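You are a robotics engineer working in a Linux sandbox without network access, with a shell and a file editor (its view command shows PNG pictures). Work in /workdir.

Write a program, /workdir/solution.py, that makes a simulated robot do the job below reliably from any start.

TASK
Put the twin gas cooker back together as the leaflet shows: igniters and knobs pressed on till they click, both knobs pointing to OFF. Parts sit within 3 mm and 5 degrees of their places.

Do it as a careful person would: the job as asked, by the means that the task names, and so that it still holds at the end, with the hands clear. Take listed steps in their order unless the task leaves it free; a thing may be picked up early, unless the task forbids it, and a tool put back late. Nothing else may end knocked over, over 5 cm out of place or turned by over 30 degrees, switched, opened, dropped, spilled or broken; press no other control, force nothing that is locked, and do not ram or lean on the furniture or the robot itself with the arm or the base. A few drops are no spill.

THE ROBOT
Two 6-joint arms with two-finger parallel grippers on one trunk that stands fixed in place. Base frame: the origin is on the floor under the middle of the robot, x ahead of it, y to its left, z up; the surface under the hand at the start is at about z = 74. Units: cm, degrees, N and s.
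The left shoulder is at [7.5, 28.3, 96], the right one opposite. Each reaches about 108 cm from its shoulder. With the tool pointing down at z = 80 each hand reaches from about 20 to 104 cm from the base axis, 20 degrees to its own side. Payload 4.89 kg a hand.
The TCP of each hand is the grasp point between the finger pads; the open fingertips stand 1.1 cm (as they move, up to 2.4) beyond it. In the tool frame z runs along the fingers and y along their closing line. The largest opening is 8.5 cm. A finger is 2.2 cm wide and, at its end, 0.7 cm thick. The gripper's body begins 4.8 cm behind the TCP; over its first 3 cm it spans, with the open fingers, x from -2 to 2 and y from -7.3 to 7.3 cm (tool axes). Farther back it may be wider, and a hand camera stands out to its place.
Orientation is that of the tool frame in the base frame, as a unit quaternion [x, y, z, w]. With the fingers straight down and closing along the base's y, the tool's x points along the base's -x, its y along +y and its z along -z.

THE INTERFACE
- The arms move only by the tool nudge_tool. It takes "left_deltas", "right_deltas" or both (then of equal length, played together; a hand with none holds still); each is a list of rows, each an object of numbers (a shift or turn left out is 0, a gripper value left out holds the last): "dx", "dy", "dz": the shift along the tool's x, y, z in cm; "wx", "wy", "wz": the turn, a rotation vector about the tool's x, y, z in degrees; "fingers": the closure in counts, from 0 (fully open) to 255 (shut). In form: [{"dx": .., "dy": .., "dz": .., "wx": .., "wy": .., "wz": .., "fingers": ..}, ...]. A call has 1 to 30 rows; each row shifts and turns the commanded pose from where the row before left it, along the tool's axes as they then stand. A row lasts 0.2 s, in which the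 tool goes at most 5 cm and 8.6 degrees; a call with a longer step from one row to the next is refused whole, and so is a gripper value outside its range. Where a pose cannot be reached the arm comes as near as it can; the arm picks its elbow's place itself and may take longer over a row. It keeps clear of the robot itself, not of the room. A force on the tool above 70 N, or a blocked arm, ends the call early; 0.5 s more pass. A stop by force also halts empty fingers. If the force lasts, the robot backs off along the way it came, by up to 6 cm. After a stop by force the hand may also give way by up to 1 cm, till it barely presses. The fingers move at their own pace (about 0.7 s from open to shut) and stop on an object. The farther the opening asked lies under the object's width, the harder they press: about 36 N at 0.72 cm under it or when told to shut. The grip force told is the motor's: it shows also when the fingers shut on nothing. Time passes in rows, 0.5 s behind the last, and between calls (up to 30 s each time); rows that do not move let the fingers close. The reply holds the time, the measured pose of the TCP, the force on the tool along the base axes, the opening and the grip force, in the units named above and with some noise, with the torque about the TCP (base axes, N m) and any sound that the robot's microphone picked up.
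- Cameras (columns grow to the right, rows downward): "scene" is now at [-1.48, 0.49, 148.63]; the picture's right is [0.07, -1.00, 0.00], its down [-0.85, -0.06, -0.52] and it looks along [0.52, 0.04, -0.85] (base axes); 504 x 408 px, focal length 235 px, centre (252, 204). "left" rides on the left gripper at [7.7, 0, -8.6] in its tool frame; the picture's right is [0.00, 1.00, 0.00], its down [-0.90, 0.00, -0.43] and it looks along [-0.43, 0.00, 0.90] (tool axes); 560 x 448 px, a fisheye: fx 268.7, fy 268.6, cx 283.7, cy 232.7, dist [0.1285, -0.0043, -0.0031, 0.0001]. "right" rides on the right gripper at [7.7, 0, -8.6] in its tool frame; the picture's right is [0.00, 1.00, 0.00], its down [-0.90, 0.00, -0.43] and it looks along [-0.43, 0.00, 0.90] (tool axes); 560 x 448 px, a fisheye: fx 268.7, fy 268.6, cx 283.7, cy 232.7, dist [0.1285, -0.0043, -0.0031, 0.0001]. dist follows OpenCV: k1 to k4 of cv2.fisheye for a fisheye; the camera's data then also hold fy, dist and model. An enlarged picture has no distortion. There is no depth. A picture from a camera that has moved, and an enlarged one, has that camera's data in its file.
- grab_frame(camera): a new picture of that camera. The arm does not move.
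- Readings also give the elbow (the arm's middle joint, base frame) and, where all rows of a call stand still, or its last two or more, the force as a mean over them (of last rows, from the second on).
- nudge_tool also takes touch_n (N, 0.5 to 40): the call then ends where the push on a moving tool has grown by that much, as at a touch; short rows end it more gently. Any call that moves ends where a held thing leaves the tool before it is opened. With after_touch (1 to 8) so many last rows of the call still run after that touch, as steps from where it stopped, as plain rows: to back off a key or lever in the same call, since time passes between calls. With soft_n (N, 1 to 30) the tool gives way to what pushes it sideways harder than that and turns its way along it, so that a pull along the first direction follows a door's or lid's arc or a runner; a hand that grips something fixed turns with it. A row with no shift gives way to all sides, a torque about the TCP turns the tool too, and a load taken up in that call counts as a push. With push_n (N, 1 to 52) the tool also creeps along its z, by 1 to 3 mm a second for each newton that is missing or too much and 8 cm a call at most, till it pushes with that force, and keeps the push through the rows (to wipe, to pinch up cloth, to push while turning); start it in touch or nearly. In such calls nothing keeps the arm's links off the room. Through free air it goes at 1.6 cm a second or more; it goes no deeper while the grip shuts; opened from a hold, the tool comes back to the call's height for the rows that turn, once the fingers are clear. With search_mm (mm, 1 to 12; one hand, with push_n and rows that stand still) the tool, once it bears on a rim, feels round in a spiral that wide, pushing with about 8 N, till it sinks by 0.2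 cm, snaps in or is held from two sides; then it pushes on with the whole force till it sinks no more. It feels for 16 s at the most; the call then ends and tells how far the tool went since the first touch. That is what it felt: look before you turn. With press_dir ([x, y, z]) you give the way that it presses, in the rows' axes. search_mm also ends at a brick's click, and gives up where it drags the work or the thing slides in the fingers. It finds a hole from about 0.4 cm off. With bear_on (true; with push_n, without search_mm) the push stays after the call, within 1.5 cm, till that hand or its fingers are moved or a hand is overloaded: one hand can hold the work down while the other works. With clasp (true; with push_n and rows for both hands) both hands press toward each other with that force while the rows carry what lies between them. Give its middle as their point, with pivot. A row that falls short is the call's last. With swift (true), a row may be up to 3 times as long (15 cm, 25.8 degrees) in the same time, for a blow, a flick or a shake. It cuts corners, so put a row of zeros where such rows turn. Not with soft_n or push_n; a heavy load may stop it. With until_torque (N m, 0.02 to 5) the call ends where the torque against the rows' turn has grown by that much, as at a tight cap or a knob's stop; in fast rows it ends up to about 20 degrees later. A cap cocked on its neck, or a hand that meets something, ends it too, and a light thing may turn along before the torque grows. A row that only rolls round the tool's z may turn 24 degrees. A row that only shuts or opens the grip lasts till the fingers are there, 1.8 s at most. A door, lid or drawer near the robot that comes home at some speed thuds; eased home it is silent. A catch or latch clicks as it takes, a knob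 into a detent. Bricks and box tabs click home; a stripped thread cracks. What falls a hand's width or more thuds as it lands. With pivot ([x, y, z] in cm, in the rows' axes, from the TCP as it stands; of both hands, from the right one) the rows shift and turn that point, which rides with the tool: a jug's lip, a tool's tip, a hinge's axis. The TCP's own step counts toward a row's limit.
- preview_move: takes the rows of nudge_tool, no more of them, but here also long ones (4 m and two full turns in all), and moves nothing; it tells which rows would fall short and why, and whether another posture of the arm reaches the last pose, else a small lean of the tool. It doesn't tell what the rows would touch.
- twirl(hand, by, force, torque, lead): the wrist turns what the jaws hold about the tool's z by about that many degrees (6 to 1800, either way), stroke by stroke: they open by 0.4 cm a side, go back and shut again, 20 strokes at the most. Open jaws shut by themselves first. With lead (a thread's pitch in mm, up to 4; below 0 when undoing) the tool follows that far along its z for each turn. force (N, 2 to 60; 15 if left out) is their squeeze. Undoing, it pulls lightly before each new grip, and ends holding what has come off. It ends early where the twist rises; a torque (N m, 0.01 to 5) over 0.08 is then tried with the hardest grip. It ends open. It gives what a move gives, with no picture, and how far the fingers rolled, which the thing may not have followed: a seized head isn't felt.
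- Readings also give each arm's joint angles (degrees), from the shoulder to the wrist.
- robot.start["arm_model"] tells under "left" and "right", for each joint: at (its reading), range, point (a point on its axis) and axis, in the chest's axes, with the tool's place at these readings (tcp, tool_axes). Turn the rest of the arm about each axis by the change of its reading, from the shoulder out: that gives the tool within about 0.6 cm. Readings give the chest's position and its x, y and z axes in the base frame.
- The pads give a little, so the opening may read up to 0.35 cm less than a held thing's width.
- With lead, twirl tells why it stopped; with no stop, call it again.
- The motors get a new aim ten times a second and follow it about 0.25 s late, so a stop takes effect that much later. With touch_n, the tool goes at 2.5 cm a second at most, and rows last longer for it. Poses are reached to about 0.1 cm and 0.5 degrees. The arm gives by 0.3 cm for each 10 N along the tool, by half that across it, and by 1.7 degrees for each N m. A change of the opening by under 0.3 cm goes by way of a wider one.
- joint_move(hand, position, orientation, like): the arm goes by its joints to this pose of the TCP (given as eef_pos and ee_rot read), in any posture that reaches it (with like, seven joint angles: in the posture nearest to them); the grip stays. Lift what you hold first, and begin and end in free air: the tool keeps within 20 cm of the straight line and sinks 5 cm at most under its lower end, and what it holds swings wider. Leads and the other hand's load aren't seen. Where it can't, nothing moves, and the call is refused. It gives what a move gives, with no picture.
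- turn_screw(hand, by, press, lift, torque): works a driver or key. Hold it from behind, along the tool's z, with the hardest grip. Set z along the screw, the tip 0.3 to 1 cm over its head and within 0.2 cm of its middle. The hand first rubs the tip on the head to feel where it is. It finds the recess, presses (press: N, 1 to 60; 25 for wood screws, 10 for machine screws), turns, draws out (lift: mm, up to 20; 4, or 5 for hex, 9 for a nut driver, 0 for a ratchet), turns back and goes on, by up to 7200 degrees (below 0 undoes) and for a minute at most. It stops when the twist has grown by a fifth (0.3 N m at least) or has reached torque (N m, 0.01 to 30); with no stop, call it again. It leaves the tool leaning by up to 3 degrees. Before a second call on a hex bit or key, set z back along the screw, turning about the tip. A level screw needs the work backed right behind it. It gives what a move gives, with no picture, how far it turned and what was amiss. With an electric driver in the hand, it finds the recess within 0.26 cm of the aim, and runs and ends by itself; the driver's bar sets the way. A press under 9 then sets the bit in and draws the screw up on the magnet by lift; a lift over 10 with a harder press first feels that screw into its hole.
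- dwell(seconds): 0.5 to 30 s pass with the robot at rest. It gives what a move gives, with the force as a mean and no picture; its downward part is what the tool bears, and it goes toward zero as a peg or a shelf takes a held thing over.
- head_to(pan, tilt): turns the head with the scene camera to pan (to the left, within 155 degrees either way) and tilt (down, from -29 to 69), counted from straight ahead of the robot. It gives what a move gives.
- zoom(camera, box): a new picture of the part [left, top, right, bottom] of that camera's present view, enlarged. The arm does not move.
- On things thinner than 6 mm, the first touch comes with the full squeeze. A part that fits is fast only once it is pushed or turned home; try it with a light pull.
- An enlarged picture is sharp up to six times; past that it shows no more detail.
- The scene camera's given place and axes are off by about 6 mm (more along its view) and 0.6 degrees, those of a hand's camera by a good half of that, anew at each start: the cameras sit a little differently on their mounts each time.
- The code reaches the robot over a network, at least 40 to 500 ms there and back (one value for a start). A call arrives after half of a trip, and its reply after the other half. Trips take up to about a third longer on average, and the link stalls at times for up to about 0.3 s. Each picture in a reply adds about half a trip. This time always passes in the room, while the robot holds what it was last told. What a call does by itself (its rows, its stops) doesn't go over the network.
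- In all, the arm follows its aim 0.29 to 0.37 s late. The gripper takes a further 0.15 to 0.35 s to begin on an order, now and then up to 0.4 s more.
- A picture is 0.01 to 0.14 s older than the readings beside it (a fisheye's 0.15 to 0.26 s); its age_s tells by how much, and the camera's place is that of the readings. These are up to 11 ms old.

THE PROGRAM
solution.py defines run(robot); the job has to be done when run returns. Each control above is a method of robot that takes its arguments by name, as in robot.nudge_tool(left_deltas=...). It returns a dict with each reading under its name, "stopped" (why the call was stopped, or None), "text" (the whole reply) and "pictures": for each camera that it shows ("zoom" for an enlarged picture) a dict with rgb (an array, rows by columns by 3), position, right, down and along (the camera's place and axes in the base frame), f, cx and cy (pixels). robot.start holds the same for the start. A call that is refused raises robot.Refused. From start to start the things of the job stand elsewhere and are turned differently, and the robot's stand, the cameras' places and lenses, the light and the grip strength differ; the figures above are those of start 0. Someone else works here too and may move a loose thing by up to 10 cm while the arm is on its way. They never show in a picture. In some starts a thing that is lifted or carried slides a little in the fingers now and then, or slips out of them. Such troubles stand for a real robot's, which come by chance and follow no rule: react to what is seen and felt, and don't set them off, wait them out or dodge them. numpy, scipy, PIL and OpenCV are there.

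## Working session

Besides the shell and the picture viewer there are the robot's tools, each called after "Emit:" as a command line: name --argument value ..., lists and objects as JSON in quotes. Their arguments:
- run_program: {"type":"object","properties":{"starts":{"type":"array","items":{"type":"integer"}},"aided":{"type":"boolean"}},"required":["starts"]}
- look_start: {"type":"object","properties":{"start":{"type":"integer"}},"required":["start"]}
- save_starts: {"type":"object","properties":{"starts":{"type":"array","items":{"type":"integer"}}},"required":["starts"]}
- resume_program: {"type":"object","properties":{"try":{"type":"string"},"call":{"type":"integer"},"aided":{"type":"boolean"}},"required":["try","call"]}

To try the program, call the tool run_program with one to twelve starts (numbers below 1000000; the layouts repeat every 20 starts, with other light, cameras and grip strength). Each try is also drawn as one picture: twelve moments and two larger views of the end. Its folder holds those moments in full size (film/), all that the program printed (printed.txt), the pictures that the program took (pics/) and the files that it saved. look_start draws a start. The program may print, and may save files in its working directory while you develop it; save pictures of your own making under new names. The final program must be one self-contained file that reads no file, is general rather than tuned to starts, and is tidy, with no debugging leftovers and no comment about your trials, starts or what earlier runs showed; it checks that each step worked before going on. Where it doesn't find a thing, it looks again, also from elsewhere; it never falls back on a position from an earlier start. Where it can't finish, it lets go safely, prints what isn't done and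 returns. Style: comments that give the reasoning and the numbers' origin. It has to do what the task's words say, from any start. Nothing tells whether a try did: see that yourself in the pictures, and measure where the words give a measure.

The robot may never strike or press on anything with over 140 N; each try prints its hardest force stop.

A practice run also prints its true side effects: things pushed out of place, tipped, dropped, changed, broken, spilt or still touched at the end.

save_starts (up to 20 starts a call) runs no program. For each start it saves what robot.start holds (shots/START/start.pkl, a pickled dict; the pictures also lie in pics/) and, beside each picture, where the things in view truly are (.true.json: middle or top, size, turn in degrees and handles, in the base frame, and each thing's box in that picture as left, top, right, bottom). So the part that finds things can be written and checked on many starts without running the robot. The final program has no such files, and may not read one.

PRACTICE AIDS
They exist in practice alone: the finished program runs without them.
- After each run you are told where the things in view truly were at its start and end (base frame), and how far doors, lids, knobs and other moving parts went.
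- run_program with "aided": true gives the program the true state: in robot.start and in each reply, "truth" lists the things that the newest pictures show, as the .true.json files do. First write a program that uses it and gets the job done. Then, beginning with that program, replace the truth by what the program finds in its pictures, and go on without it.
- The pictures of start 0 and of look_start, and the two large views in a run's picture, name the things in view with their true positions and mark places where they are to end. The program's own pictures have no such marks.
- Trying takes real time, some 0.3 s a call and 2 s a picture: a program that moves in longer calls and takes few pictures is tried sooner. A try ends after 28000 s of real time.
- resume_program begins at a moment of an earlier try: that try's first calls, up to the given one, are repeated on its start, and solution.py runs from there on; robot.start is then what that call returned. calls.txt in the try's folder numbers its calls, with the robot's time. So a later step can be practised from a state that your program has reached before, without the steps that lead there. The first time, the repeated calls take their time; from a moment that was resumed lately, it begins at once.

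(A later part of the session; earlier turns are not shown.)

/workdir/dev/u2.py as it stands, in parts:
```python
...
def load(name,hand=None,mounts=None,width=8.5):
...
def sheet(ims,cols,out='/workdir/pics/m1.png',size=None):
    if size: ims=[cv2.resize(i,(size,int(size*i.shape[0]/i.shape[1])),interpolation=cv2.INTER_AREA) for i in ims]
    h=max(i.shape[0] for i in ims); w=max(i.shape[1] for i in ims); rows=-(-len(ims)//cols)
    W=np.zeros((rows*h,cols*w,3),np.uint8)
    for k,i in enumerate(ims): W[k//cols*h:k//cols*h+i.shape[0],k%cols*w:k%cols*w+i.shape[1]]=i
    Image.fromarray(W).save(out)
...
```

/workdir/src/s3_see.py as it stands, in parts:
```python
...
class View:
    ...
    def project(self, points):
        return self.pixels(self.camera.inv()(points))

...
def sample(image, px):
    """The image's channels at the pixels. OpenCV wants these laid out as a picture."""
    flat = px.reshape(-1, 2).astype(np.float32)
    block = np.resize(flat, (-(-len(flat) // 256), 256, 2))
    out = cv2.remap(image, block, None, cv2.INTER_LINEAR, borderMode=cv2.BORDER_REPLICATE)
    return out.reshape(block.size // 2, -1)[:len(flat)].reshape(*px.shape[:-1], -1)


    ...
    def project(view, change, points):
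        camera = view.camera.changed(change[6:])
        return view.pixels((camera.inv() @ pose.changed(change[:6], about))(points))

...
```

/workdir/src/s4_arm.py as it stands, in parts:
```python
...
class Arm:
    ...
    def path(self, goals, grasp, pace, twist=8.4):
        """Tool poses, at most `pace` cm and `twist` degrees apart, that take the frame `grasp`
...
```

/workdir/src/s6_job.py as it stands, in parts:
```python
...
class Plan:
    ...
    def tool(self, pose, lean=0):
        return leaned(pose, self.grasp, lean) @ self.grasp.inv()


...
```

View /workdir/runs/020_start502/film.png

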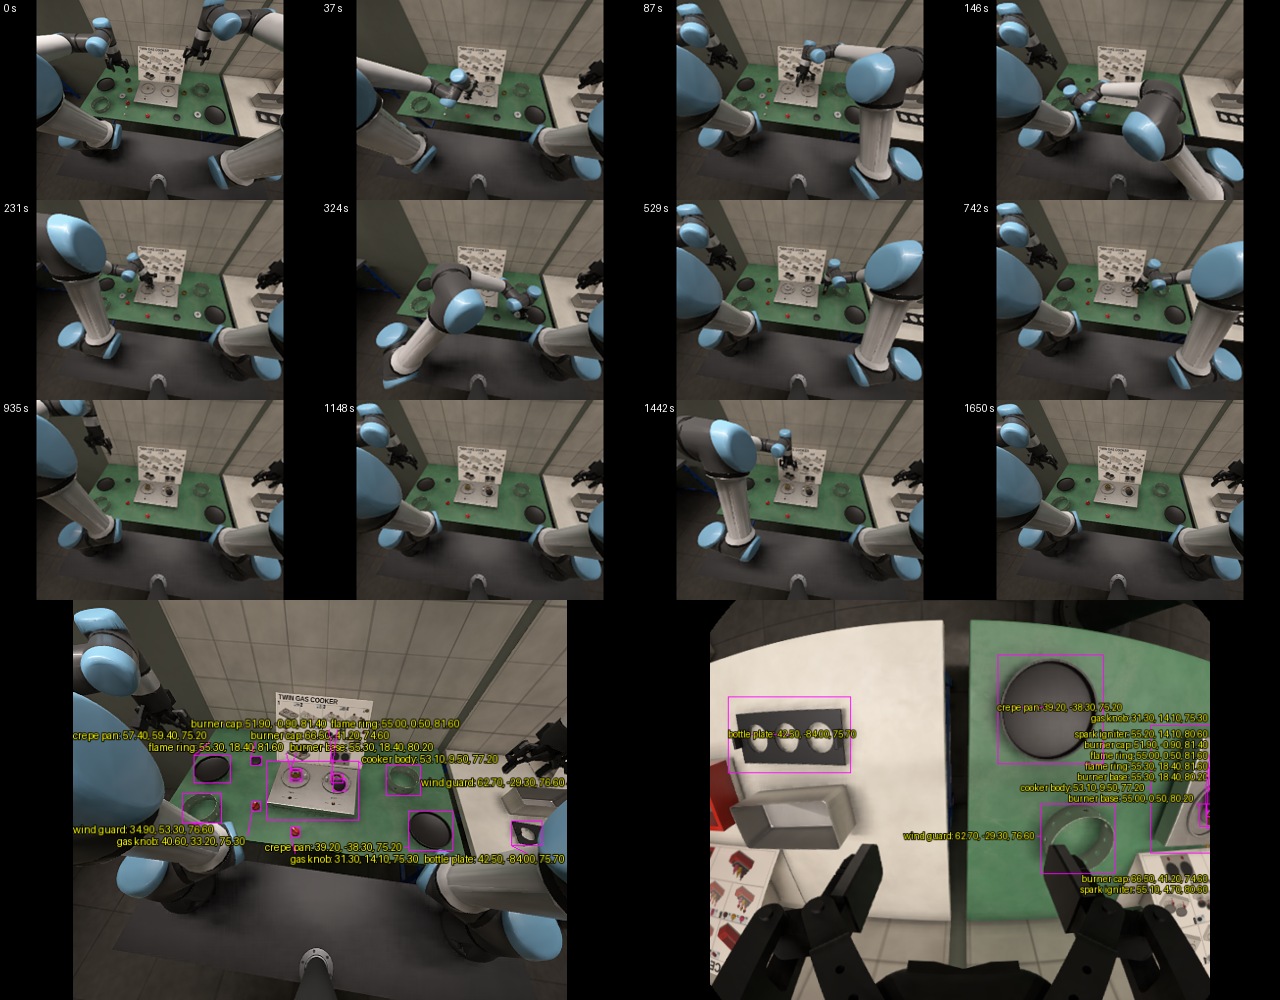

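```bash
cd /workdir; for r in 015_start306 016_start323 016_start324 016_start325 016_start329 016_start331 016_start332; do echo == $r; grep -n -i -A4 "slipped" runs/$r/printed.txt | cut -c1-150 | head -12; grep -n -B3 "SETBACK.*slipped" runs/$r/log.txt | cut -c1-190 | head -8; done
```

```text
== 015_start306
12:Looking again: the wind guard slipped out of the fingers.
13-The cooker is together.
339-grasp wind guard 0.85 change [0.16 0.01 0.11] [ 0.2 -3.1  0. ] err [0.14 0.11 0.08] tilt 3.1/0 z [74.0, 79.2]
340-    lift/move l t 593.2 [42.54, 57.39, 81.3] y45 t2.9 F [0.9, -0.3, -1.8] T [0.1, 0.08, -0.01] w 0.43   
341-    travel/move l t 596.2 [43.53, 55.56, 89.68] y42 t3.0 F [0.2, -0.7, 0.3] T [0.02, -0.03, -0.01] w 0.01  stopped in row 8 (left hand): the held thing left the tool; the comman 
342:SETBACK the wind guard slipped out of the fingers
== 016_start323
5:Looking again: the burner cap slipped out of the fingers.
6-stop ['move', 'travel'] stopped in row 23 (right hand): the held thing left the tool; the commanded pose is now th
7:Looking again: the wind guard slipped out of the fingers.
8-Looking again: the crepe pan is not where it was seen.
9-The cooker is together.
218-    grip/set_fingers r t 327.7 [52.19, -19.5, 76.3] y15 t0.3 F [0.2, 0.3, 0.2] T [0.04, -0.02, 0.0] w 5.4   
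219-    lift/move r t 329.4 [52.1, -19.53, 78.28] y15 t0.2 F [0.0, -0.4, -0.7] T [-0.01, -0.01, 0.0] w 5.4   
220-    travel/move r t 331.5 [57.05, -10.8, 83.71] y23 t0.2 F [-0.8, -1.7, -0.9] T [0.17, -0.05, 0.02] w 0.01  stopped in row 8 (right hand): the held thing left the tool; the comma 
221:SETBACK the burner cap slipped out of the fingers
--
305-gripped 0.93 err [-0.01  0.02 -0.  ] tilt 0.0/0 z [74.0, 79.2]
306-    lift/move r t 449.3 [75.97, -44.75, 81.48] y-15 t0.4 F [-0.4, -0.1, -1.9] T [-0.08, 0.01, 0.03] w 0.28   
307-    travel/move r t 454.9 [63.56, -20.24, 89.76] y6 t0.3 F [0.3, -0.4, -0.4] T [0.11, -0.03, 0.01] w 0.01  stopped in row 23 (right hand): the held thing left the tool; the comm 
== 016_start324
5:Looking again: the crepe pan slipped out of the fingers.
6-The cooker is together.
320-    pic 061_grip_
321-gripped 0.96 err [-0.09  0.   -0.06] tilt 0.0/0 z [74.0, 76.5]
322-    lift/move r t 511.7 [50.99, -29.12, 85.6] y-0 t28.8 F [0.4, -0.3, -1.3] T [0.03, 0.03, 0.02] w 0.01  stopped in row 16 (right hand): the held thing left the tool; the comm 
323:SETBACK the crepe pan slipped out of the fingers
== 016_start325
9:Looking again: the crepe pan slipped out of the fingers.
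10-UNSEATED wind guard 1 0.28 [ 0.29 -0.13  0.  ] 0.0
11-FALSE wind guard [ 29.3 -24.1  74. ] 36.7
12-Looking again: the wind guard is not where it was seen.
13-MISSING 1 of 4
447-pressed gap 6.66 clicked False
448-RETRY crepe pan err [-1.16 -2.47  1.54] tilt 56.0/72 z [78.6, 100.0]
449-    lift/move l t 722.7 [64.89, 2.01, 99.51] y-20 t47.4 F [0.1, -0.5, -0.9] T [0.0, 0.02, 0.03] w 0.01  stopped in row 6 (left hand): the held thing left the tool; the comman 
450:SETBACK the crepe pan slipped out of the fingers
== 016_start329
5:Looking again: the burner base slipped out of the fingers.
6-stop ['move', 'travel'] stopped in row 11 (right hand): the held thing left the tool; the commanded pose is now th
7:Looking again: the burner base slipped out of the fingers.
8-SLIDE burner base
9-Looking again: no hand can take the burner base.
10-SLIDE burner base
11-Looking again: no hand can take the burner base.
117-    grip/set_fingers r t 196.2 [33.72, -7.45, 76.43] y0 t0.1 F [-0.4, -0.2, 0.4] T [0.03, 0.0, 0.03] w 4.99   
118-    lift/move r t 197.9 [33.67, -7.36, 78.34] y0 t0.0 F [-0.1, 0.4, -1.1] T [0.02, 0.01, 0.0] w 4.99   
119-    travel/move r t 199.8 [38.6, -7.69, 83.68] y11 t0.3 F [-1.7, 0.5, 0.4] T [-0.01, -0.19, -0.01] w 0.04  stopped in row 7 (right hand): the held thing left the tool; the comma 
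120:SETBACK the burner base slipped out of the fingers
--
154-    grip/set_fingers r t 251.7 [33.79, -8.07, 76.48] y0 t0.0 F [0.0, 0.9, 0.2] T [-0.02, -0.04, 0.01] w 4.98   
155-    lift/move r t 253.4 [33.81, -7.97, 78.41] y0 t0.1 F [-0.2, -0.1, -2.1] T [0.0, 0.0, -0.02] w 4.98   
156-    travel/move r t 256.2 [50.97, -8.33, 85.62] y38 t0.2 F [-1.2, 0.1, 0.6] T [0.0, -0.08, 0.02] w 0.0  stopped in row 11 (right hand): the held thing left the tool; the comm 
== 016_start331
5:Looking again: the wind guard slipped out of the fingers.
6-harder gas knob 20 gap -0.00 clicked True
7-The cooker is together.
270-gripped 0.92 err [0.04 0.04 0.03] tilt 0.0/0 z [74.0, 79.2]
271-    lift/move r t 412.9 [81.68, -34.44, 81.54] y0 t0.3 F [-0.6, 0.0, -1.0] T [-0.1, -0.02, -0.01] w 0.29   
272-    travel/move r t 415.2 [78.52, -34.44, 89.93] y0 t0.2 F [1.0, 0.0, -1.5] T [0.06, 0.09, 0.02] w 0.02  stopped in row 8 (right hand): the held thing left the tool; the comma 
273:SETBACK the wind guard slipped out of the fingers
== 016_start332
6:Looking again: the wind guard slipped out of the fingers.
7-FALSE wind guard [ 60.3 -31.1  74. ] 1.4
8-The cooker is together.
299-gripped 0.92 err [-0.03  0.02 -0.04] tilt 0.0/0 z [74.0, 79.2]
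300-    lift/move r t 447.9 [59.86, -37.3, 81.52] y0 t0.5 F [0.4, 0.2, -1.6] T [-0.07, -0.01, -0.01] w 0.27   
301-    travel/move r t 450.5 [55.37, -37.09, 90.05] y0 t0.6 F [-0.3, 0.0, -0.1] T [0.01, 0.03, 0.02] w 0.01  stopped in row 8 (right hand): the held thing left the tool; the comma 
302:SETBACK the wind guard slipped out of the fingers
```

```bash
cd /workdir; grep -n -B6 -A3 "passed its limit" runs/020_start501/log.txt | cut -c1-220; ls runs/020_start501 | head -100 | tr '\n' ' '
```

```text
151-    travel/move r t 319.6 [58.37, -33.08, 100.73] y-0 t10.0 F [0.0, -0.7, 0.4] T [-0.01, 0.0, 0.04] w 8.49   
152-    pic 050_look_round_
153-    travel/move r t 325.5 [26.9, 12.55, 100.91] y-0 t10.0 F [0.0, -0.7, 0.1] T [-0.03, -0.04, 0.04] w 8.49   
154-    pic 051_look_round_
155-sighted spark igniter 0.90 [89.6 72.1 75. ] err [58.68 48.68 -0.49] tilt 85.8/0 z [74.0, 77.1]
156-    travel/move r t 361.1 [44.97, -52.08, 106.06] y-0 t0.3 F [0.7, 0.3, 0.1] T [0.05, -0.01, -0.03] w 8.49   
157:    travel/move l t 366.8 [83.32, 72.74, 82.75] y-69 t3.0 F [-9.4, -0.8, 5.8] T [0.06, -0.62, 0.12] w 7.43  stopped in row 24 (left hand): the force on the tool passed its limit  
158-SETBACK the left arm was held up on its way
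159-    back_off/move l t 369.7 [83.29, 72.8, 96.1] y-69 t0.7 F [-17.7, 0.1, -10.0] T [-0.08, -0.38, 0.2] w 7.2   
160-    travel/move l t 377.8 [53.76, 47.43, 110.35] y-1 t10.0 F [0.2, -0.7, 0.2] T [0.03, 0.02, -0.01] w 8.46   
--
250-    travel/move l t 608.8 [52.74, 16.03, 88.21] y70 t0.2 F [0.7, -0.1, -0.1] T [-0.02, -0.05, 0.06] w 8.46   
251-    pic 088_views_of_
252-    pic 089_views_of_
253-inspected spark igniter 0.31 n=3 [53.4 16.7 81. ] err [ 2.66 15.6   1.32] tilt 143.5/96 z [78.6, 80.7]
254-sighted spark igniter 0.34 [86.  72.7 75.2] err [55.11 49.27 -0.34] tilt 90.0/0 z [74.0, 77.1]
255-    travel/move l t 623.7 [69.29, 73.66, 83.0] y-70 t0.2 F [-0.5, 0.8, -0.3] T [0.01, -0.01, -0.02] w 8.46   
256:    travel/move l t 625.4 [82.62, 72.87, 82.9] y-70 t0.2 F [0.3, 0.2, 0.4] T [-0.02, -0.01, 0.0] w 8.46  stopped in row 6 (left hand): the force on the tool passed its limit a 
257-SETBACK the left arm was held up on its way
258-    back_off/move l t 628.3 [82.67, 72.81, 96.97] y-70 t0.3 F [-3.6, 0.1, -1.2] T [0.0, -0.02, 0.06] w 8.38   
259-    travel/move l t 635.5 [53.59, 47.36, 110.14] y-0 t10.1 F [0.1, 0.3, -0.1] T [-0.03, 0.02, -0.01] w 8.49   
001_calibrate_.json 001_calibrate_.png 002_calibrate_.json 002_calibrate_.png 003_calibrate_.json 003_calibrate_.png 004_calibrate_.json 004_calibrate_.png 005_calibrate_.json 005_calibrate_.png 006_calibrate_.json 006_calibrate_.png 007_calibrate_.json 007_calibrate_.png 008_calibrate_.json 008_calibrate_.png 009_calibrate_.json 009_calibrate_.png 010_calibrate_.json 010_calibrate_.png 011_calibrate_.json 011_calibrate_.png 012_calibrate_.json 012_calibrate_.png 013_calibrate_.json 013_calibrate_.png 014_calibrate_.json 014_calibrate_.png 015_look_round_.json 015_look_round_.png 016_look_round_.json 016_look_round_.png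 017_look_round_.json 017_look_round_.png 018_look_round_.json 018_look_round_.png 019_approach_.json 019_approach_.png 020_look_round_.json 020_look_round_.png 021_look_round_.json 021_look_round_.png 022_look_round_.json 022_look_round_.png 023_look_round_.json 023_look_round_.png 024_views_of_.json 024_views_of_.png 025_views_of_.json 025_views_of_.png 026_views_of_.json 026_views_of_.png 027_views_of_.json 027_views_of_.png 028_views_of_.json 028_views_of_.png 029_views_of_.json 029_views_of_.png 030_views_of_.json 030_views_of_.png 031_views_of_.json 031_views_of_.png 032_views_of_.json 032_views_of_.png 033_views_of_.json 033_views_of_.png 034_views_of_.json 034_views_of_.png 035_views_of_.json 035_views_of_.png 036_views_of_.json 036_views_of_.png 037_views_of_.json 037_views_of_.png 038_views_of_.json 038_views_of_.png 039_views_of_.json 039_views_of_.png 040_views_of_.json 040_views_of_.png 041_views_of_.json 041_views_of_.png 042_views_of_.json 042_views_of_.png 043_views_of_.json 043_views_of_.png 044_views_of_.json 044_views_of_.png 045_look_round_.json 045_look_round_.png 046_look_round_.json 046_look_round_.png 047_look_round_.json 047_look_round_.png 048_look_round_.json 048_look_round_.png 049_look_round_.json 049_look_round_.png 050_look_round_.json 050_look_round_.png 
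```

```bash
cd /workdir/dev; cat > t30.py <<'E'
from u2 import *
R='/workdir/runs/020_start501/'
names=sorted(glob.glob(R+'*.png'))
def im(k): return np.array(Image.open([n for n in names if os.path.basename(n).startswith('%03d'%k)][0]).convert('RGB'))
sheet([im(k) for k in (20,21,24,25,26,45)],3)
E
python3 t30.py
```

```text
(no output)
```

View /workdir/pics/m1.png

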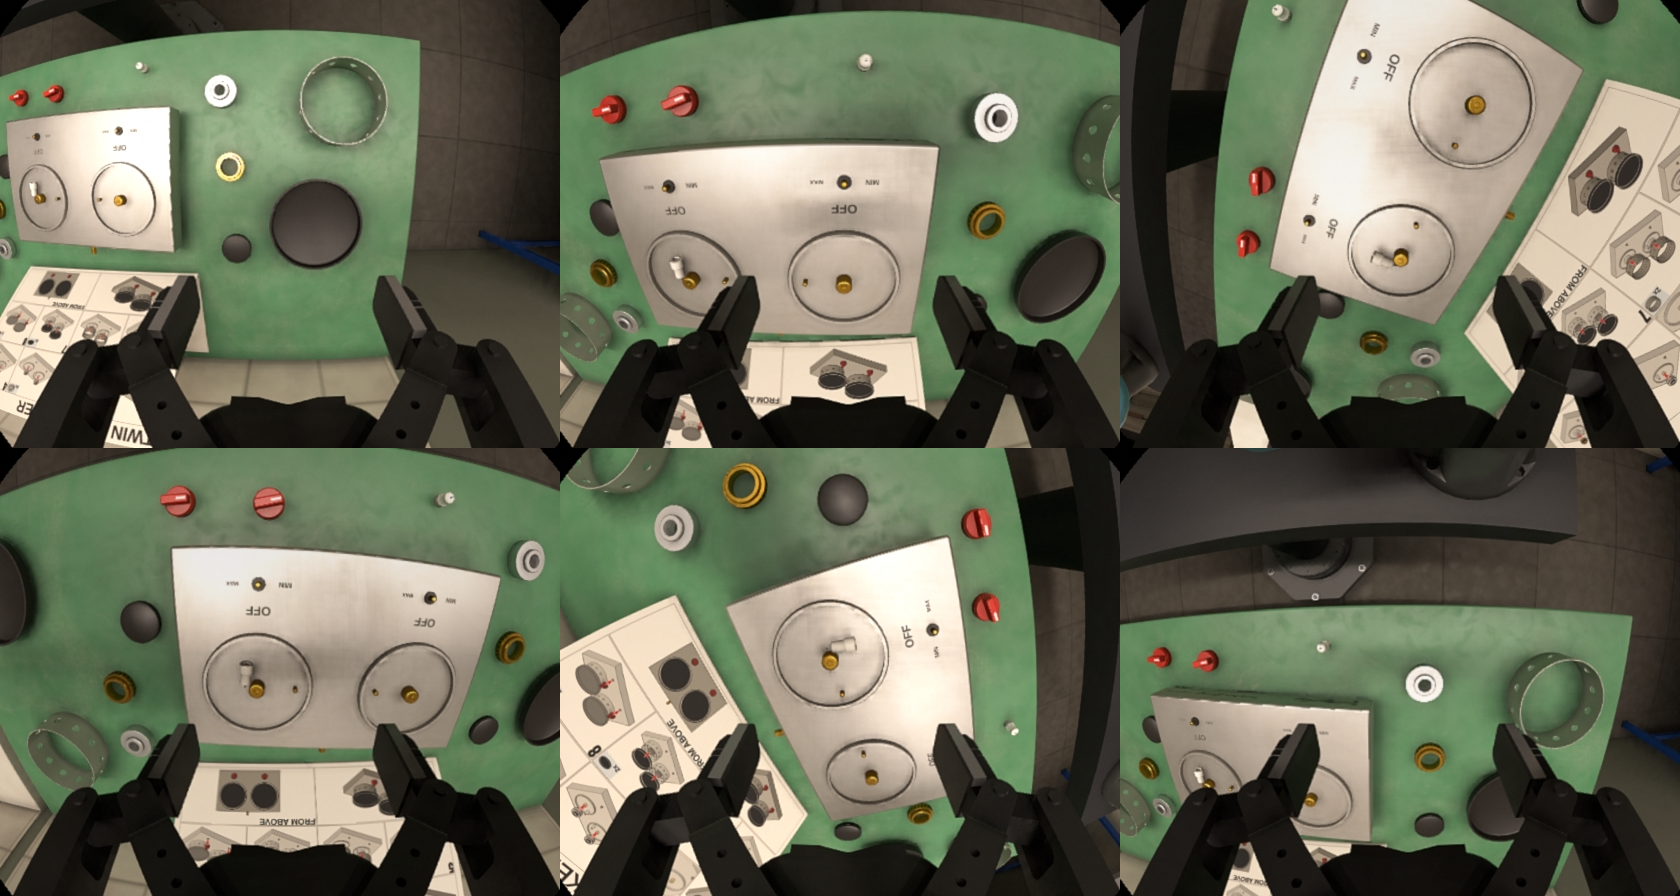

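```bash
cd /workdir; grep -n -B22 -A1 "NOT SEATED" runs/020_start502/log.txt | cut -c1-260 | sed -n 1,24p; echo; grep -n -B16 -A1 "NOT SEATED" runs/020_start502/log.txt | cut -c1-260 | tail -18;  echo; grep -n -B16 "NOT SEATED" runs/020_start500/log.txt | cut -c1-260
```

```text
91-    grip/move l t 186.1 [35.73, 32.72, 76.8] y15 t0.2 F [-0.2, -1.4, 0.1] T [0.03, 0.01, 0.01] w 3.13 {'touch_n': 5}  
92-    grip/set_fingers l t 187.8 [35.73, 32.72, 76.81] y15 t0.3 F [0.3, 0.4, 0.7] T [0.0, 0.0, 0.01] w 1.51   
93-    lift/move l t 189.8 [35.68, 32.83, 78.78] y15 t0.3 F [0.5, 0.4, -0.3] T [0.02, 0.02, 0.0] w 1.51   
94-    travel/move l t 194.2 [55.1, 14.23, 85.67] y-1 t0.2 F [0.3, -0.3, -0.1] T [0.01, 0.0, -0.02] w 1.51   
95-    pic 024_study_grasp_igniter
96-grasp spark igniter 0.60 change [ 0.01  0.12 -0.01] [-0.   0.1  0. ] err [ 0.04  0.08 -0.02] tilt 0.2/0 z [82.9, 86.0]
97-    pic 025_insert_igniter
98-cooker 0.93 -> 0.94 shift 0.03
99-    lower/move l t 197.3 [55.12, 14.13, 83.11] y-1 t0.5 F [0.0, 0.3, 0.5] T [0.01, 0.02, 0.02] w 1.51   
100-    lower/move l t 199.3 [55.07, 14.06, 82.48] y-1 t0.6 F [0.2, 1.0, -0.4] T [0.04, -0.03, 0.01] w 1.51 {'touch_n': 3} stopped in row 6 (left hand): the force on the tool changed by as much 
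101-touch gap 0.66
102-    push_home/press l t 201.2 [55.11, 14.08, 81.95] y-1 t0.3 F [-1.6, 1.0, 9.4] T [-0.12, 0.12, -0.04] w 1.51 {'push_n': 12, 'soft_n': 1.5}  
103-pressed gap 0.13 clicked False
104-    push_home/press l t 203.7 [55.13, 14.1, 81.9] y-1 t0.5 F [-1.5, -0.7, 18.7] T [-0.22, 0.24, 0.02] w 1.51 {'push_n': 20, 'soft_n': 2}  
105-harder spark igniter 20 gap 0.07 clicked False
106-    push_home/press l t 206.3 [55.12, 14.12, 81.5] y-1 t0.9 F [0.7, 1.6, 24.1] T [-0.21, 0.02, 0.0] w 1.45 {'push_n': 28, 'soft_n': 2}  ['heard: snap']
107-harder spark igniter 28 gap -0.32 clicked True
108-    install/release l t 207.9 [55.12, 14.13, 81.5] y-1 t0.8 F [1.1, 0.8, 23.1] T [-0.17, 0.01, 0.01] w 1.45 {'soft_n': 1}  
109-    let_go/set_fingers l t 209.8 [55.13, 14.19, 81.43] y-1 t0.6 F [-0.9, 1.7, -0.4] T [0.06, -0.05, -0.05] w 2.46   ['heard: pop']
110-    release/move l t 211.6 [54.81, 14.28, 86.47] y-1 t0.6 F [-0.2, -0.3, -0.4] T [0.0, 0.03, 0.0] w 2.43   
111-    pic 026_release_
112-released spark igniter 0.73 err [0.03 0.06 0.03] tilt 0.0/0 z [79.0, 82.1]
113:NOT SEATED spark igniter [-0.02  0.05  0.  ] 0.0 -0.0 clicked False
114-RESTAND spark igniter left tilt 0->0 tool 25->25 to [31.  6. 74.]

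137-    lift/move l t 262.9 [31.16, 6.15, 78.66] y-30 t0.1 F [0.2, -0.4, 0.2] T [0.02, -0.01, -0.02] w 1.48   
138-    travel/move l t 267.2 [55.15, 14.08, 85.65] y-1 t0.3 F [0.2, -0.2, 1.0] T [0.0, 0.0, -0.03] w 1.48   
139-    pic 030_study_grasp_igniter
140-grasp spark igniter 0.61 change [-0.    0.04 -0.07] [-0.   0.6  0. ] err [ 0.11  0.03 -0.05] tilt 0.4/0 z [82.9, 86.0]
141-    pic 031_insert_igniter
142-cooker 0.90 -> 0.91 shift 0.08
143-    lower/move l t 270.3 [55.05, 14.18, 83.13] y-1 t0.3 F [0.6, 0.3, -0.9] T [-0.02, 0.02, 0.03] w 1.48   
144-    lower/move l t 272.2 [55.22, 14.08, 82.48] y-1 t0.3 F [0.4, 0.3, 0.0] T [-0.01, 0.03, 0.01] w 1.48 {'touch_n': 3} stopped in row 6 (left hand): the force on the tool changed by as much 
145-touch gap 0.65
146-    push_home/press l t 274.1 [55.23, 14.12, 81.78] y-1 t0.6 F [0.7, 1.4, 10.1] T [0.03, 0.02, 0.0] w 1.48 {'push_n': 12, 'soft_n': 1.5}  ['heard: snap']
147-pressed gap -0.05 clicked True
148-    install/release l t 275.7 [55.23, 14.12, 81.78] y-1 t0.6 F [1.2, 1.9, 10.1] T [0.06, 0.03, -0.01] w 1.48 {'soft_n': 1}  
149-    let_go/set_fingers l t 277.7 [55.23, 14.19, 81.69] y-1 t0.5 F [0.0, 2.9, -1.3] T [0.1, 0.02, 0.03] w 2.41   ['heard: pop']
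150-    release/move l t 279.4 [55.0, 14.0, 87.45] y-1 t0.4 F [0.4, -0.6, 0.1] T [0.01, -0.04, -0.02] w 2.36   
151-    pic 032_release_
152-released spark igniter 0.73 err [0.04 0.05 0.03] tilt 0.0/0 z [79.0, 82.1]
153:NOT SEATED spark igniter [-0.01  0.04  0.  ] 0.0 -0.0 clicked False
154-== spark igniter 1 left yaws -46 -1 lean 0

126-    lift/move l t 277.8 [52.46, -1.92, 83.75] y-30 t0.1 F [0.4, -0.6, 0.2] T [0.02, 0.01, -0.01] w 1.47   
127-    travel/move l t 280.5 [54.37, 1.2, 85.89] y-0 t0.3 F [-0.1, -0.9, -0.1] T [0.0, 0.01, -0.03] w 1.47   
128-    pic 034_study_grasp_igniter
129-grasp spark igniter 0.59 change [-0.01 -0.01  0.13] [ 0.1  0.7 -0. ] err [ 0.09  0.03 -0.06] tilt 0.9/0 z [83.2, 86.3]
130-    pic 035_insert_igniter
131-cooker 0.90 -> 0.93 shift 0.06
132-    lower/move l t 283.1 [54.37, 1.27, 83.11] y-0 t0.5 F [0.1, 0.5, -0.2] T [0.04, -0.01, 0.01] w 1.47   
133-    lower/move l t 285.4 [54.4, 1.23, 81.7] y-0 t0.4 F [0.9, -0.1, -1.4] T [-0.05, 0.02, 0.0] w 1.47 {'touch_n': 3} stopped in row 8 (left hand): the force on the tool changed by as much ['heard: snap']
134-touch gap -0.10
135-    push_home/press l t 287.2 [54.39, 1.23, 81.7] y-0 t0.6 F [1.3, -0.9, 10.6] T [-0.02, 0.16, -0.01] w 1.47 {'push_n': 12, 'soft_n': 1.5}  
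136-pressed gap -0.10 clicked True
137-    install/release l t 288.7 [54.39, 1.23, 81.7] y-0 t0.6 F [0.2, -0.3, 10.0] T [-0.03, 0.12, -0.05] w 1.47 {'soft_n': 1}  
138-    let_go/set_fingers l t 290.5 [54.38, 1.15, 81.62] y-0 t0.6 F [0.4, -2.0, -1.4] T [-0.08, -0.03, -0.04] w 2.44   ['heard: pop']
139-    release/move l t 292.1 [54.18, 1.2, 87.16] y-0 t0.5 F [0.1, -1.1, 0.1] T [0.01, -0.03, 0.02] w 2.38   
140-    pic 036_release_
141-released spark igniter 0.74 err [-0.04  0.01  0.04] tilt 0.0/0 z [79.0, 82.1]
142:NOT SEATED spark igniter [-0.03 -0.03  0.  ] 0.0 0.0 clicked False
```

```bash
cd /workdir; grep -c "heard: pop" runs/01[5-9]*/log.txt runs/020*/log.txt | grep -v ":0"; grep -h "== spark" runs/016*/log.txt runs/019*/log.txt runs/020*/log.txt | awk '{print $4,$7,$8}' | tr '\n' ';'; grep -n "IGNITER = " -A7 dev/src_v1/s2*; grep -n "def hand_points" -A12 dev/src_v1/s1*; grep -h -A12 "== spark" runs/016_start330/log.txt | head -0; grep -h -B4 "released spark" runs/016_start33[012]/log.txt | grep -v pic | cut -c1-200
```

```text
runs/020_start500/log.txt:2
runs/020_start502/log.txt:4
-1 60 -1;1 15 -1;-1 -60 1;1 60 1;-1 -45 -0;1 15 -0;-1 30 -0;1 -30 -0;-1 -0 0;1 45 0;-1 -45 3;1 15 3;-1 15 -0;1 -0 -0;-1 -0 1;1 -0 1;-1 -0 1;1 30 1;-1 -15 -3;1 -45 -3;-1 15 -0;1 -15 -0;-1 -45 -0;1 -30 -0;-1 -90 -0;1 -15 -0;-1 -60 -0;1 -60 -0;-1 -0 -0;1 -15 -0;-1 30 3;1 -0 3;-1 -90 -0;-1 -30 -0;-1 30 -0;-1 -30 -0;1 -15 -0;-1 -45 -3;-1 60 -1;1 15 -1;1 -30 -1;1 -46 -1;-1 -60 1;1 60 1;51:IGNITER = Kind(
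52-    'spark igniter',
53-    lathe([(0, 0.74, 0, 0.95), (0, 0.6, 0.95, 2.4), (0, 0.1, 2.6, 3.1)],
54-          [(0.73, 0.04), (0.74, 0.95), (0.6, 2.4), (0.42, 2.63)],
55-          colour='grey', spots=circle(0.35, 2.3)),
56-    radius=0.75, height=3.1, seat=(0, 4.7, 0), lead=0.9, grip=1.5, tips=0.5, clicks=True)
57-BASE = Kind(
58-    'burner base',
122:def hand_points(width):
123-    """Points on the outside of the hand, in the tool frame, to keep clear of other things."""
124-    tip, gap = tip_depth(width), width / 2
125-    finger = [(x, gap + y, tip - z) for x in (-1.1, 0, 1.1)
126-              for y, z in ((0, 0), (0.8, 0), (1.4, 1), (1.5, 2.5))]
127-    links = [(x, y, z) for x in (-2, 0, 2)
128-             for y, z in ((gap + 1, tip - 4), (gap + 3, tip - 4), (6.3 + gap / 4, -6))]
129-    camera = [(x, y, z) for x in (-6, 6.3, 8.2, 10) for y in (0, 1.6) for z in (-8.2, -11.5)]
130-    half = np.array(finger + links + camera)
131-    wrist = [circle(r, z) for r, z in ((3.8, -4.8), (4, -12), (6, -20))]
132-    return np.vstack([half, half * (1, -1, 1), *wrist])
133-
134-
    install/release r t 150.1 [65.37, -5.16, 81.99] y1 t0.5 F [0.9, 1.5, 9.9] T [-0.02, -0.05, 0.01] w 1.49 {'soft_n': 1}  
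    let_go/set_fingers r t 151.9 [65.38, -5.17, 82.06] y1 t0.5 F [-0.6, -0.3, 1.9] T [0.0, 0.07, -0.03] w 2.35   
    release/move r t 153.5 [65.38, -5.18, 87.62] y1 t0.5 F [-0.3, 0.0, 0.9] T [-0.01, 0.01, 0.0] w 2.35   
released spark igniter 0.71 err [-0.    0.04 -0.06] tilt 0.0/0 z [79.0, 82.1]
--
    install/release l t 184.2 [65.27, 4.22, 81.9] y1 t0.3 F [0.3, 1.4, -5.0] T [-0.02, 0.06, -0.02] w 1.51 {'soft_n': 1}  
    let_go/set_fingers l t 186.0 [65.3, 4.24, 82.05] y1 t0.4 F [0.0, -0.1, 2.6] T [-0.05, 0.02, -0.01] w 2.42   
    release/move l t 187.6 [65.19, 4.33, 88.36] y1 t0.4 F [-0.7, 0.5, -0.1] T [0.01, 0.0, -0.04] w 2.42   
released spark igniter 0.75 err [-0.04  0.04 -0.06] tilt 0.0/0 z [79.0, 82.1]
--
    install/release r t 149.8 [64.88, 2.38, 81.89] y0 t0.1 F [-1.0, 1.1, 12.8] T [-0.04, 0.04, -0.04] w 1.49 {'soft_n': 1}  
    let_go/set_fingers r t 151.6 [64.85, 2.43, 82.03] y0 t0.3 F [-0.9, 0.3, 4.0] T [0.07, 0.04, -0.01] w 2.36   
    release/move r t 153.2 [64.63, 2.49, 87.66] y0 t0.1 F [-0.3, -0.1, 0.1] T [0.01, -0.02, -0.02] w 2.36   
released spark igniter 0.70 err [ 0.03  0.01 -0.02] tilt 0.0/0 z [79.0, 82.1]
--
    install/release l t 185.3 [64.67, 11.8, 81.83] y1 t1.3 F [-1.2, -1.0, 9.5] T [-0.01, -0.04, 0.01] w 1.47 {'soft_n': 1}  
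    let_go/set_fingers l t 187.1 [64.69, 11.85, 82.0] y1 t1.3 F [-0.1, 1.3, 3.4] T [-0.05, 0.03, 0.02] w 2.45   
    release/move l t 188.7 [64.8, 11.94, 87.73] y1 t1.2 F [-0.1, 0.3, -0.3] T [0.01, -0.02, -0.01] w 2.45   
released spark igniter 0.72 err [ 0.02  0.03 -0.02] tilt 0.0/0 z [79.0, 82.1]
--
    install/release l t 156.8 [54.37, 6.75, 81.94] y-3 t0.3 F [-3.4, 1.5, 12.1] T [0.05, 0.16, -0.02] w 1.48 {'soft_n': 1}  
    let_go/set_fingers l t 158.8 [54.37, 6.74, 82.04] y-3 t0.2 F [-0.5, -0.7, 3.3] T [0.01, 0.01, 0.0] w 2.33   
    release/move l t 160.4 [54.47, 6.85, 87.53] y-3 t0.3 F [0.5, -0.2, -0.3] T [0.0, 0.01, 0.01] w 2.4   
released spark igniter 0.74 err [ 0.   -0.02 -0.09] tilt 0.0/0 z [79.0, 82.1]
--
    install/release l t 187.3 [54.69, 16.15, 81.95] y-4 t0.3 F [-0.6, 1.0, 10.9] T [0.05, 0.02, -0.01] w 1.41 {'soft_n': 1}  
    let_go/set_fingers l t 189.2 [54.69, 16.18, 82.05] y-4 t0.2 F [-0.3, 0.1, 2.1] T [-0.01, 0.01, 0.0] w 2.46   
    release/move l t 190.8 [54.29, 16.25, 87.67] y-4 t0.1 F [-0.1, -0.4, 0.5] T [-0.02, 0.01, 0.01] w 2.46   
released spark igniter 0.72 err [-0.07 -0.01 -0.09] tilt 0.0/0 z [79.0, 82.1]
```

```bash
cd /workdir; sed -n 114,136p runs/020_start502/log.txt | cut -c1-200; cd dev; cat > t30.py <<'E'
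from u2 import *
def im(R,k): return np.array(Image.open(glob.glob('/workdir/runs/%s/%03d*.png'%(R,k))[0]).convert('RGB'))
if __name__=='__main__':
    a=sys.argv; ims=[im(a[1],int(k)) for k in a[3].split(',')]
    sheet(ims,int(a[2]),size=int(a[4]) if len(a)>4 else None)
E
grep -n -B12 "inspected spark igniter 0.43" ../runs/020_start501/log.txt | grep pic; grep -n -B12 "inspected burner cap" ../runs/020_start500/log.txt | grep "pic\|insp" | cut -c1-100
```

```text
RESTAND spark igniter left tilt 0->0 tool 25->25 to [31.  6. 74.]
    travel/move l t 223.9 [55.38, 16.94, 88.66] y89 t25.0 F [-0.5, 0.2, 0.3] T [-0.01, -0.02, 0.03] w 2.83   
    pic 027_approach_
close spark igniter 0.96 moved 0.04 err [-0.01  0.05  0.03] tilt 0.0/0 z [79.0, 82.1]
    grip/move l t 226.5 [55.33, 15.59, 85.82] y89 t24.9 F [0.0, -0.4, 0.8] T [0.03, 0.0, -0.01] w 2.83   
    grip/move l t 229.6 [55.17, 14.31, 83.18] y89 t24.9 F [-0.6, 0.3, 0.2] T [-0.01, -0.03, 0.03] w 2.83 {'touch_n': 5}  
    grip/set_fingers l t 231.1 [55.19, 14.32, 83.19] y89 t24.9 F [1.2, 0.4, 1.1] T [0.02, 0.02, -0.01] w 1.28   ['heard: snap']
    lift/move l t 233.0 [55.16, 14.27, 85.25] y89 t24.9 F [0.0, 0.1, -0.3] T [0.02, 0.0, -0.04] w 1.29   ['heard: pop']
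    travel/move l t 239.9 [31.34, 5.91, 81.15] y-45 t24.8 F [0.1, 0.9, -0.3] T [0.02, -0.03, -0.01] w 1.29   
    lower/move l t 241.5 [31.24, 5.98, 79.42] y-45 t24.8 F [0.0, -0.8, 0.3] T [-0.02, 0.0, 0.0] w 1.29   
    lower/move l t 244.0 [31.31, 6.0, 78.17] y-45 t24.8 F [-0.2, 0.7, -0.2] T [0.01, 0.01, 0.02] w 1.29 {'touch_n': 3} stopped in row 8 (left hand): the force on the tool changed by as much 
    set_down/release l t 245.5 [31.31, 6.0, 78.17] y-45 t24.8 F [0.4, 0.1, 0.6] T [0.01, 0.0, -0.01] w 1.29 {'soft_n': 1}  
    let_go/set_fingers l t 247.2 [31.31, 6.0, 78.17] y-45 t24.9 F [0.0, 0.1, -0.9] T [0.01, 0.01, 0.02] w 2.07   
    release/move l t 248.9 [33.28, 4.18, 83.85] y-45 t24.9 F [0.0, -0.3, 0.3] T [-0.02, 0.02, 0.0] w 2.07   
    pic 028_release_
released spark igniter 0.97 err [0.02 0.01 0.03] tilt 0.0/0 z [74.0, 77.1]
== spark igniter 1 left yaws -30 -1 lean 0
    travel/move l t 253.7 [31.18, 6.06, 83.01] y-30 t0.0 F [0.2, -0.1, -0.1] T [0.02, 0.01, -0.01] w 3.08   
    pic 029_approach_
close spark igniter 0.81 moved 0.03 err [0.04 0.02 0.03] tilt 0.0/0 z [74.0, 77.1]
    grip/move l t 256.3 [31.09, 6.14, 79.91] y-30 t0.1 F [-0.7, 0.5, -0.7] T [-0.01, 0.0, -0.01] w 3.08   
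    grip/move l t 259.4 [31.22, 6.14, 76.76] y-30 t0.1 F [0.8, -0.5, 0.1] T [-0.02, 0.01, -0.01] w 3.08 {'touch_n': 5}  
    grip/set_fingers l t 261.0 [31.21, 6.14, 76.76] y-30 t0.1 F [-1.4, -0.2, 0.2] T [0.01, -0.03, 0.0] w 1.48   
288-    pic 096_views_of_
291-    pic 097_views_of_
292-    pic 098_views_of_
294-    pic 099_views_of_
295-    pic 100_views_of_
297-    pic 101_views_of_
298-    pic 102_views_of_
444-    pic 096_views_of_
447-    pic 097_views_of_
448-    pic 098_views_of_
450-    pic 099_views_of_
451-    pic 100_views_of_
453-    pic 101_views_of_
454-    pic 102_views_of_
455:inspected burner cap 0.59 n=3 [52.  -4.8 81.2] err [ 0.16  0.07 -0.16] tilt 129.9/49 z [78.2, 84
504-    pic 110_views_of_
507-    pic 111_views_of_
508-    pic 112_views_of_
510-    pic 113_views_of_
511-    pic 114_views_of_
513-    pic 115_views_of_
514-    pic 116_views_of_
515:inspected burner cap 0.98 n=3 [ 62.  -21.3  74.6] err [ 0.1   0.05 -0.03] tilt 0.0/180 z [74.0, 
```

```bash
cd /workdir/dev; cat > t31.py <<'E'
from t30 import *
sheet([im('020_start501',k) for k in (98,100,102)]+[im('020_start500',k) for k in (98,100,102,112,114,116)],3,size=400)
E
python3 t31.py
```

```text
(no output)
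```

View /workdir/pics/m1.png

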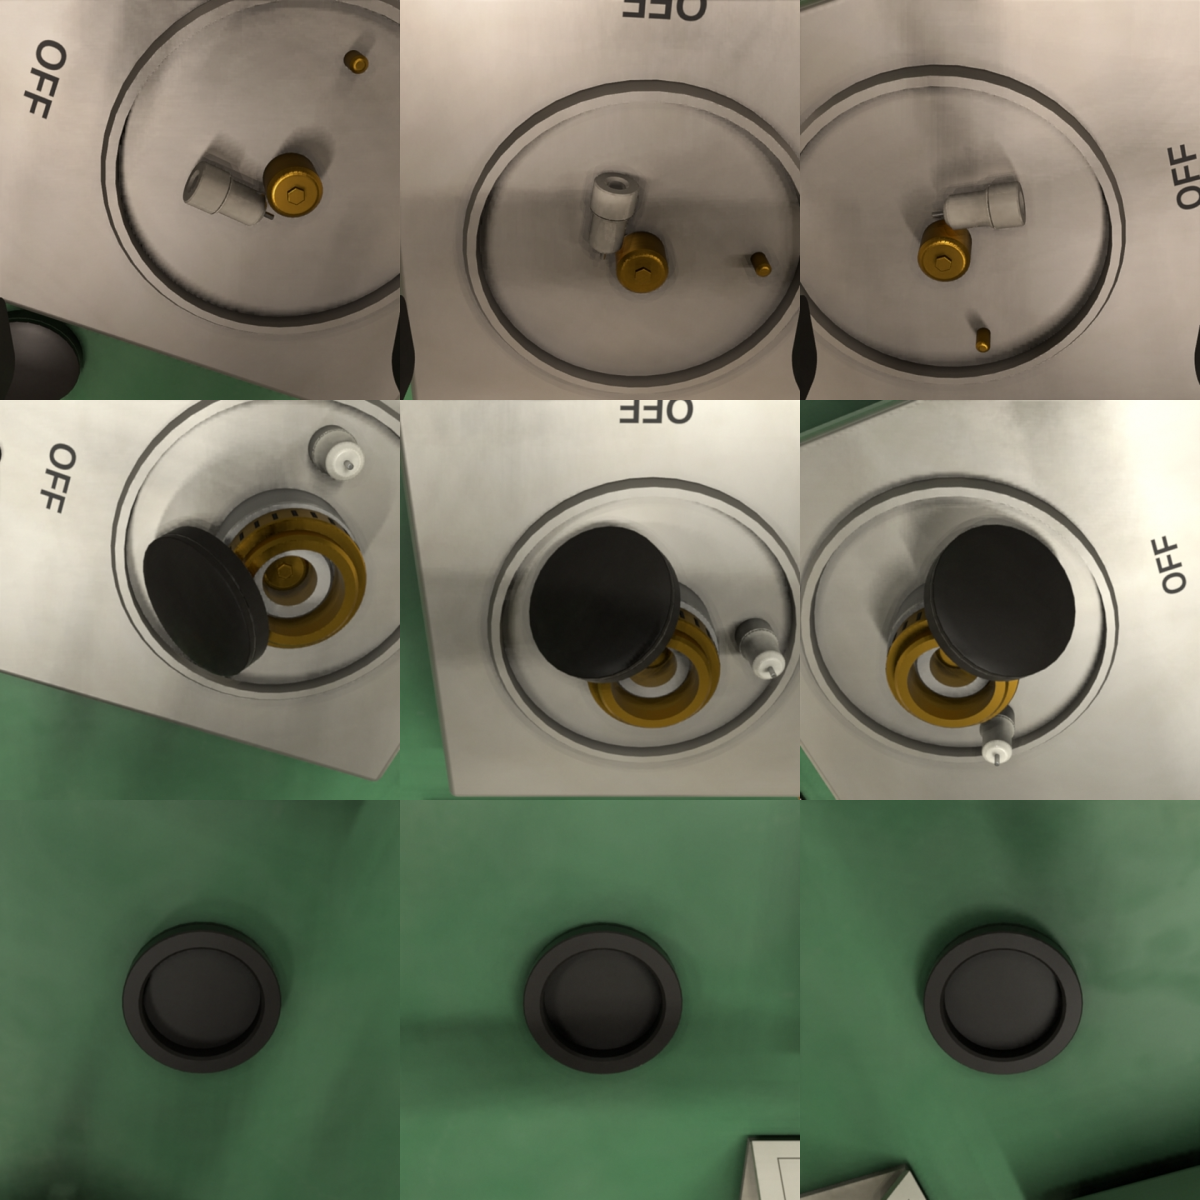

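```bash
cd /workdir/dev; for s in 500 501 502 503; do ls ../runs/020_start$s/*look_round*.png | xargs -n1 basename | cut -c1-3 | tr '\n' ' '; echo; done; cat > t32.py <<'E'
from u2 import *
def V(R,k): return load(glob.glob('/workdir/runs/%s/%03d*.png'%(R,k))[0])
def rays(v):
    h,w=v.rgb.shape[:2]; px=np.stack(np.meshgrid(np.arange(w),np.arange(h)),-1).astype(float)
    d=(px-v.centre)/v.f; b=np.linalg.norm(d,axis=-1); a=np.linspace(0,1.5,300); bent=a*np.polyval([*v.dist[::-1],1],a*a)
    ang=np.interp(b,bent,a); return np.dstack([d/(b[...,None]+1e-9)*np.sin(ang)[...,None],np.cos(ang)])
def change(new,old,z=77):
    r=rays(new)@new.camera.R.T; t=(z-new.camera.p[2])/np.minimum(r[...,2],-0.05); P=new.camera.p+r*t[...,None]
    w=sample(old.rgb,old.project(P))
    def band(x):
        x=np.log(x+12); return cv2.GaussianBlur(x,(0,0),1.2)-cv2.GaussianBlur(x,(0,0),8)
    a,b=band(new.rgb),band(w)
    k=np.ones((3,3))
    d=np.maximum(a-cv2.dilate(b,k),cv2.erode(b,k)-a).max(-1)
    return np.maximum(d,0)
if __name__=='__main__':
    ims=[]
    for R,pairs in eval(sys.argv[1]):
        for a,b in pairs:
            new,old=V(R,a),V(R,b); d=change(new,old); print(np.round(new.tool.p-old.tool.p,2))
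            ims+=[new.rgb.astype(np.uint8),np.dstack([np.clip(d*2500,0,255).astype(np.uint8)]*3)]
    sheet(ims,4,size=420)
E
python3 t32.py "[('020_start501',[(20,15),(21,16),(22,17),(23,18)])]"
```

```text
015 016 017 018 020 021 022 023 038 039 040 041 072 073 074 075 090 091 092 093 104 105 106 107 125 126 127 128 137 138 139 140 149 150 151 152 161 162 163 164 
015 016 017 018 020 021 022 023 045 046 047 048 049 050 051 052 053 054 055 077 078 079 080 081 082 083 090 091 092 093 115 116 117 118 119 120 121 126 127 128 129 132 133 134 135 136 137 138 
015 016 017 018 038 039 040 041 060 061 062 063 080 081 082 083 098 099 100 101 110 111 112 113 125 126 127 128 137 138 139 140 149 150 151 152 
015 016 017 018 028 029 030 031 062 063 064 065 112 113 114 115 
[-0.32  0.28  0.31]
[-0.13 -0.07 -0.04]
[0.19 0.05 0.06]
[-0.09  0.14  0.05]
```

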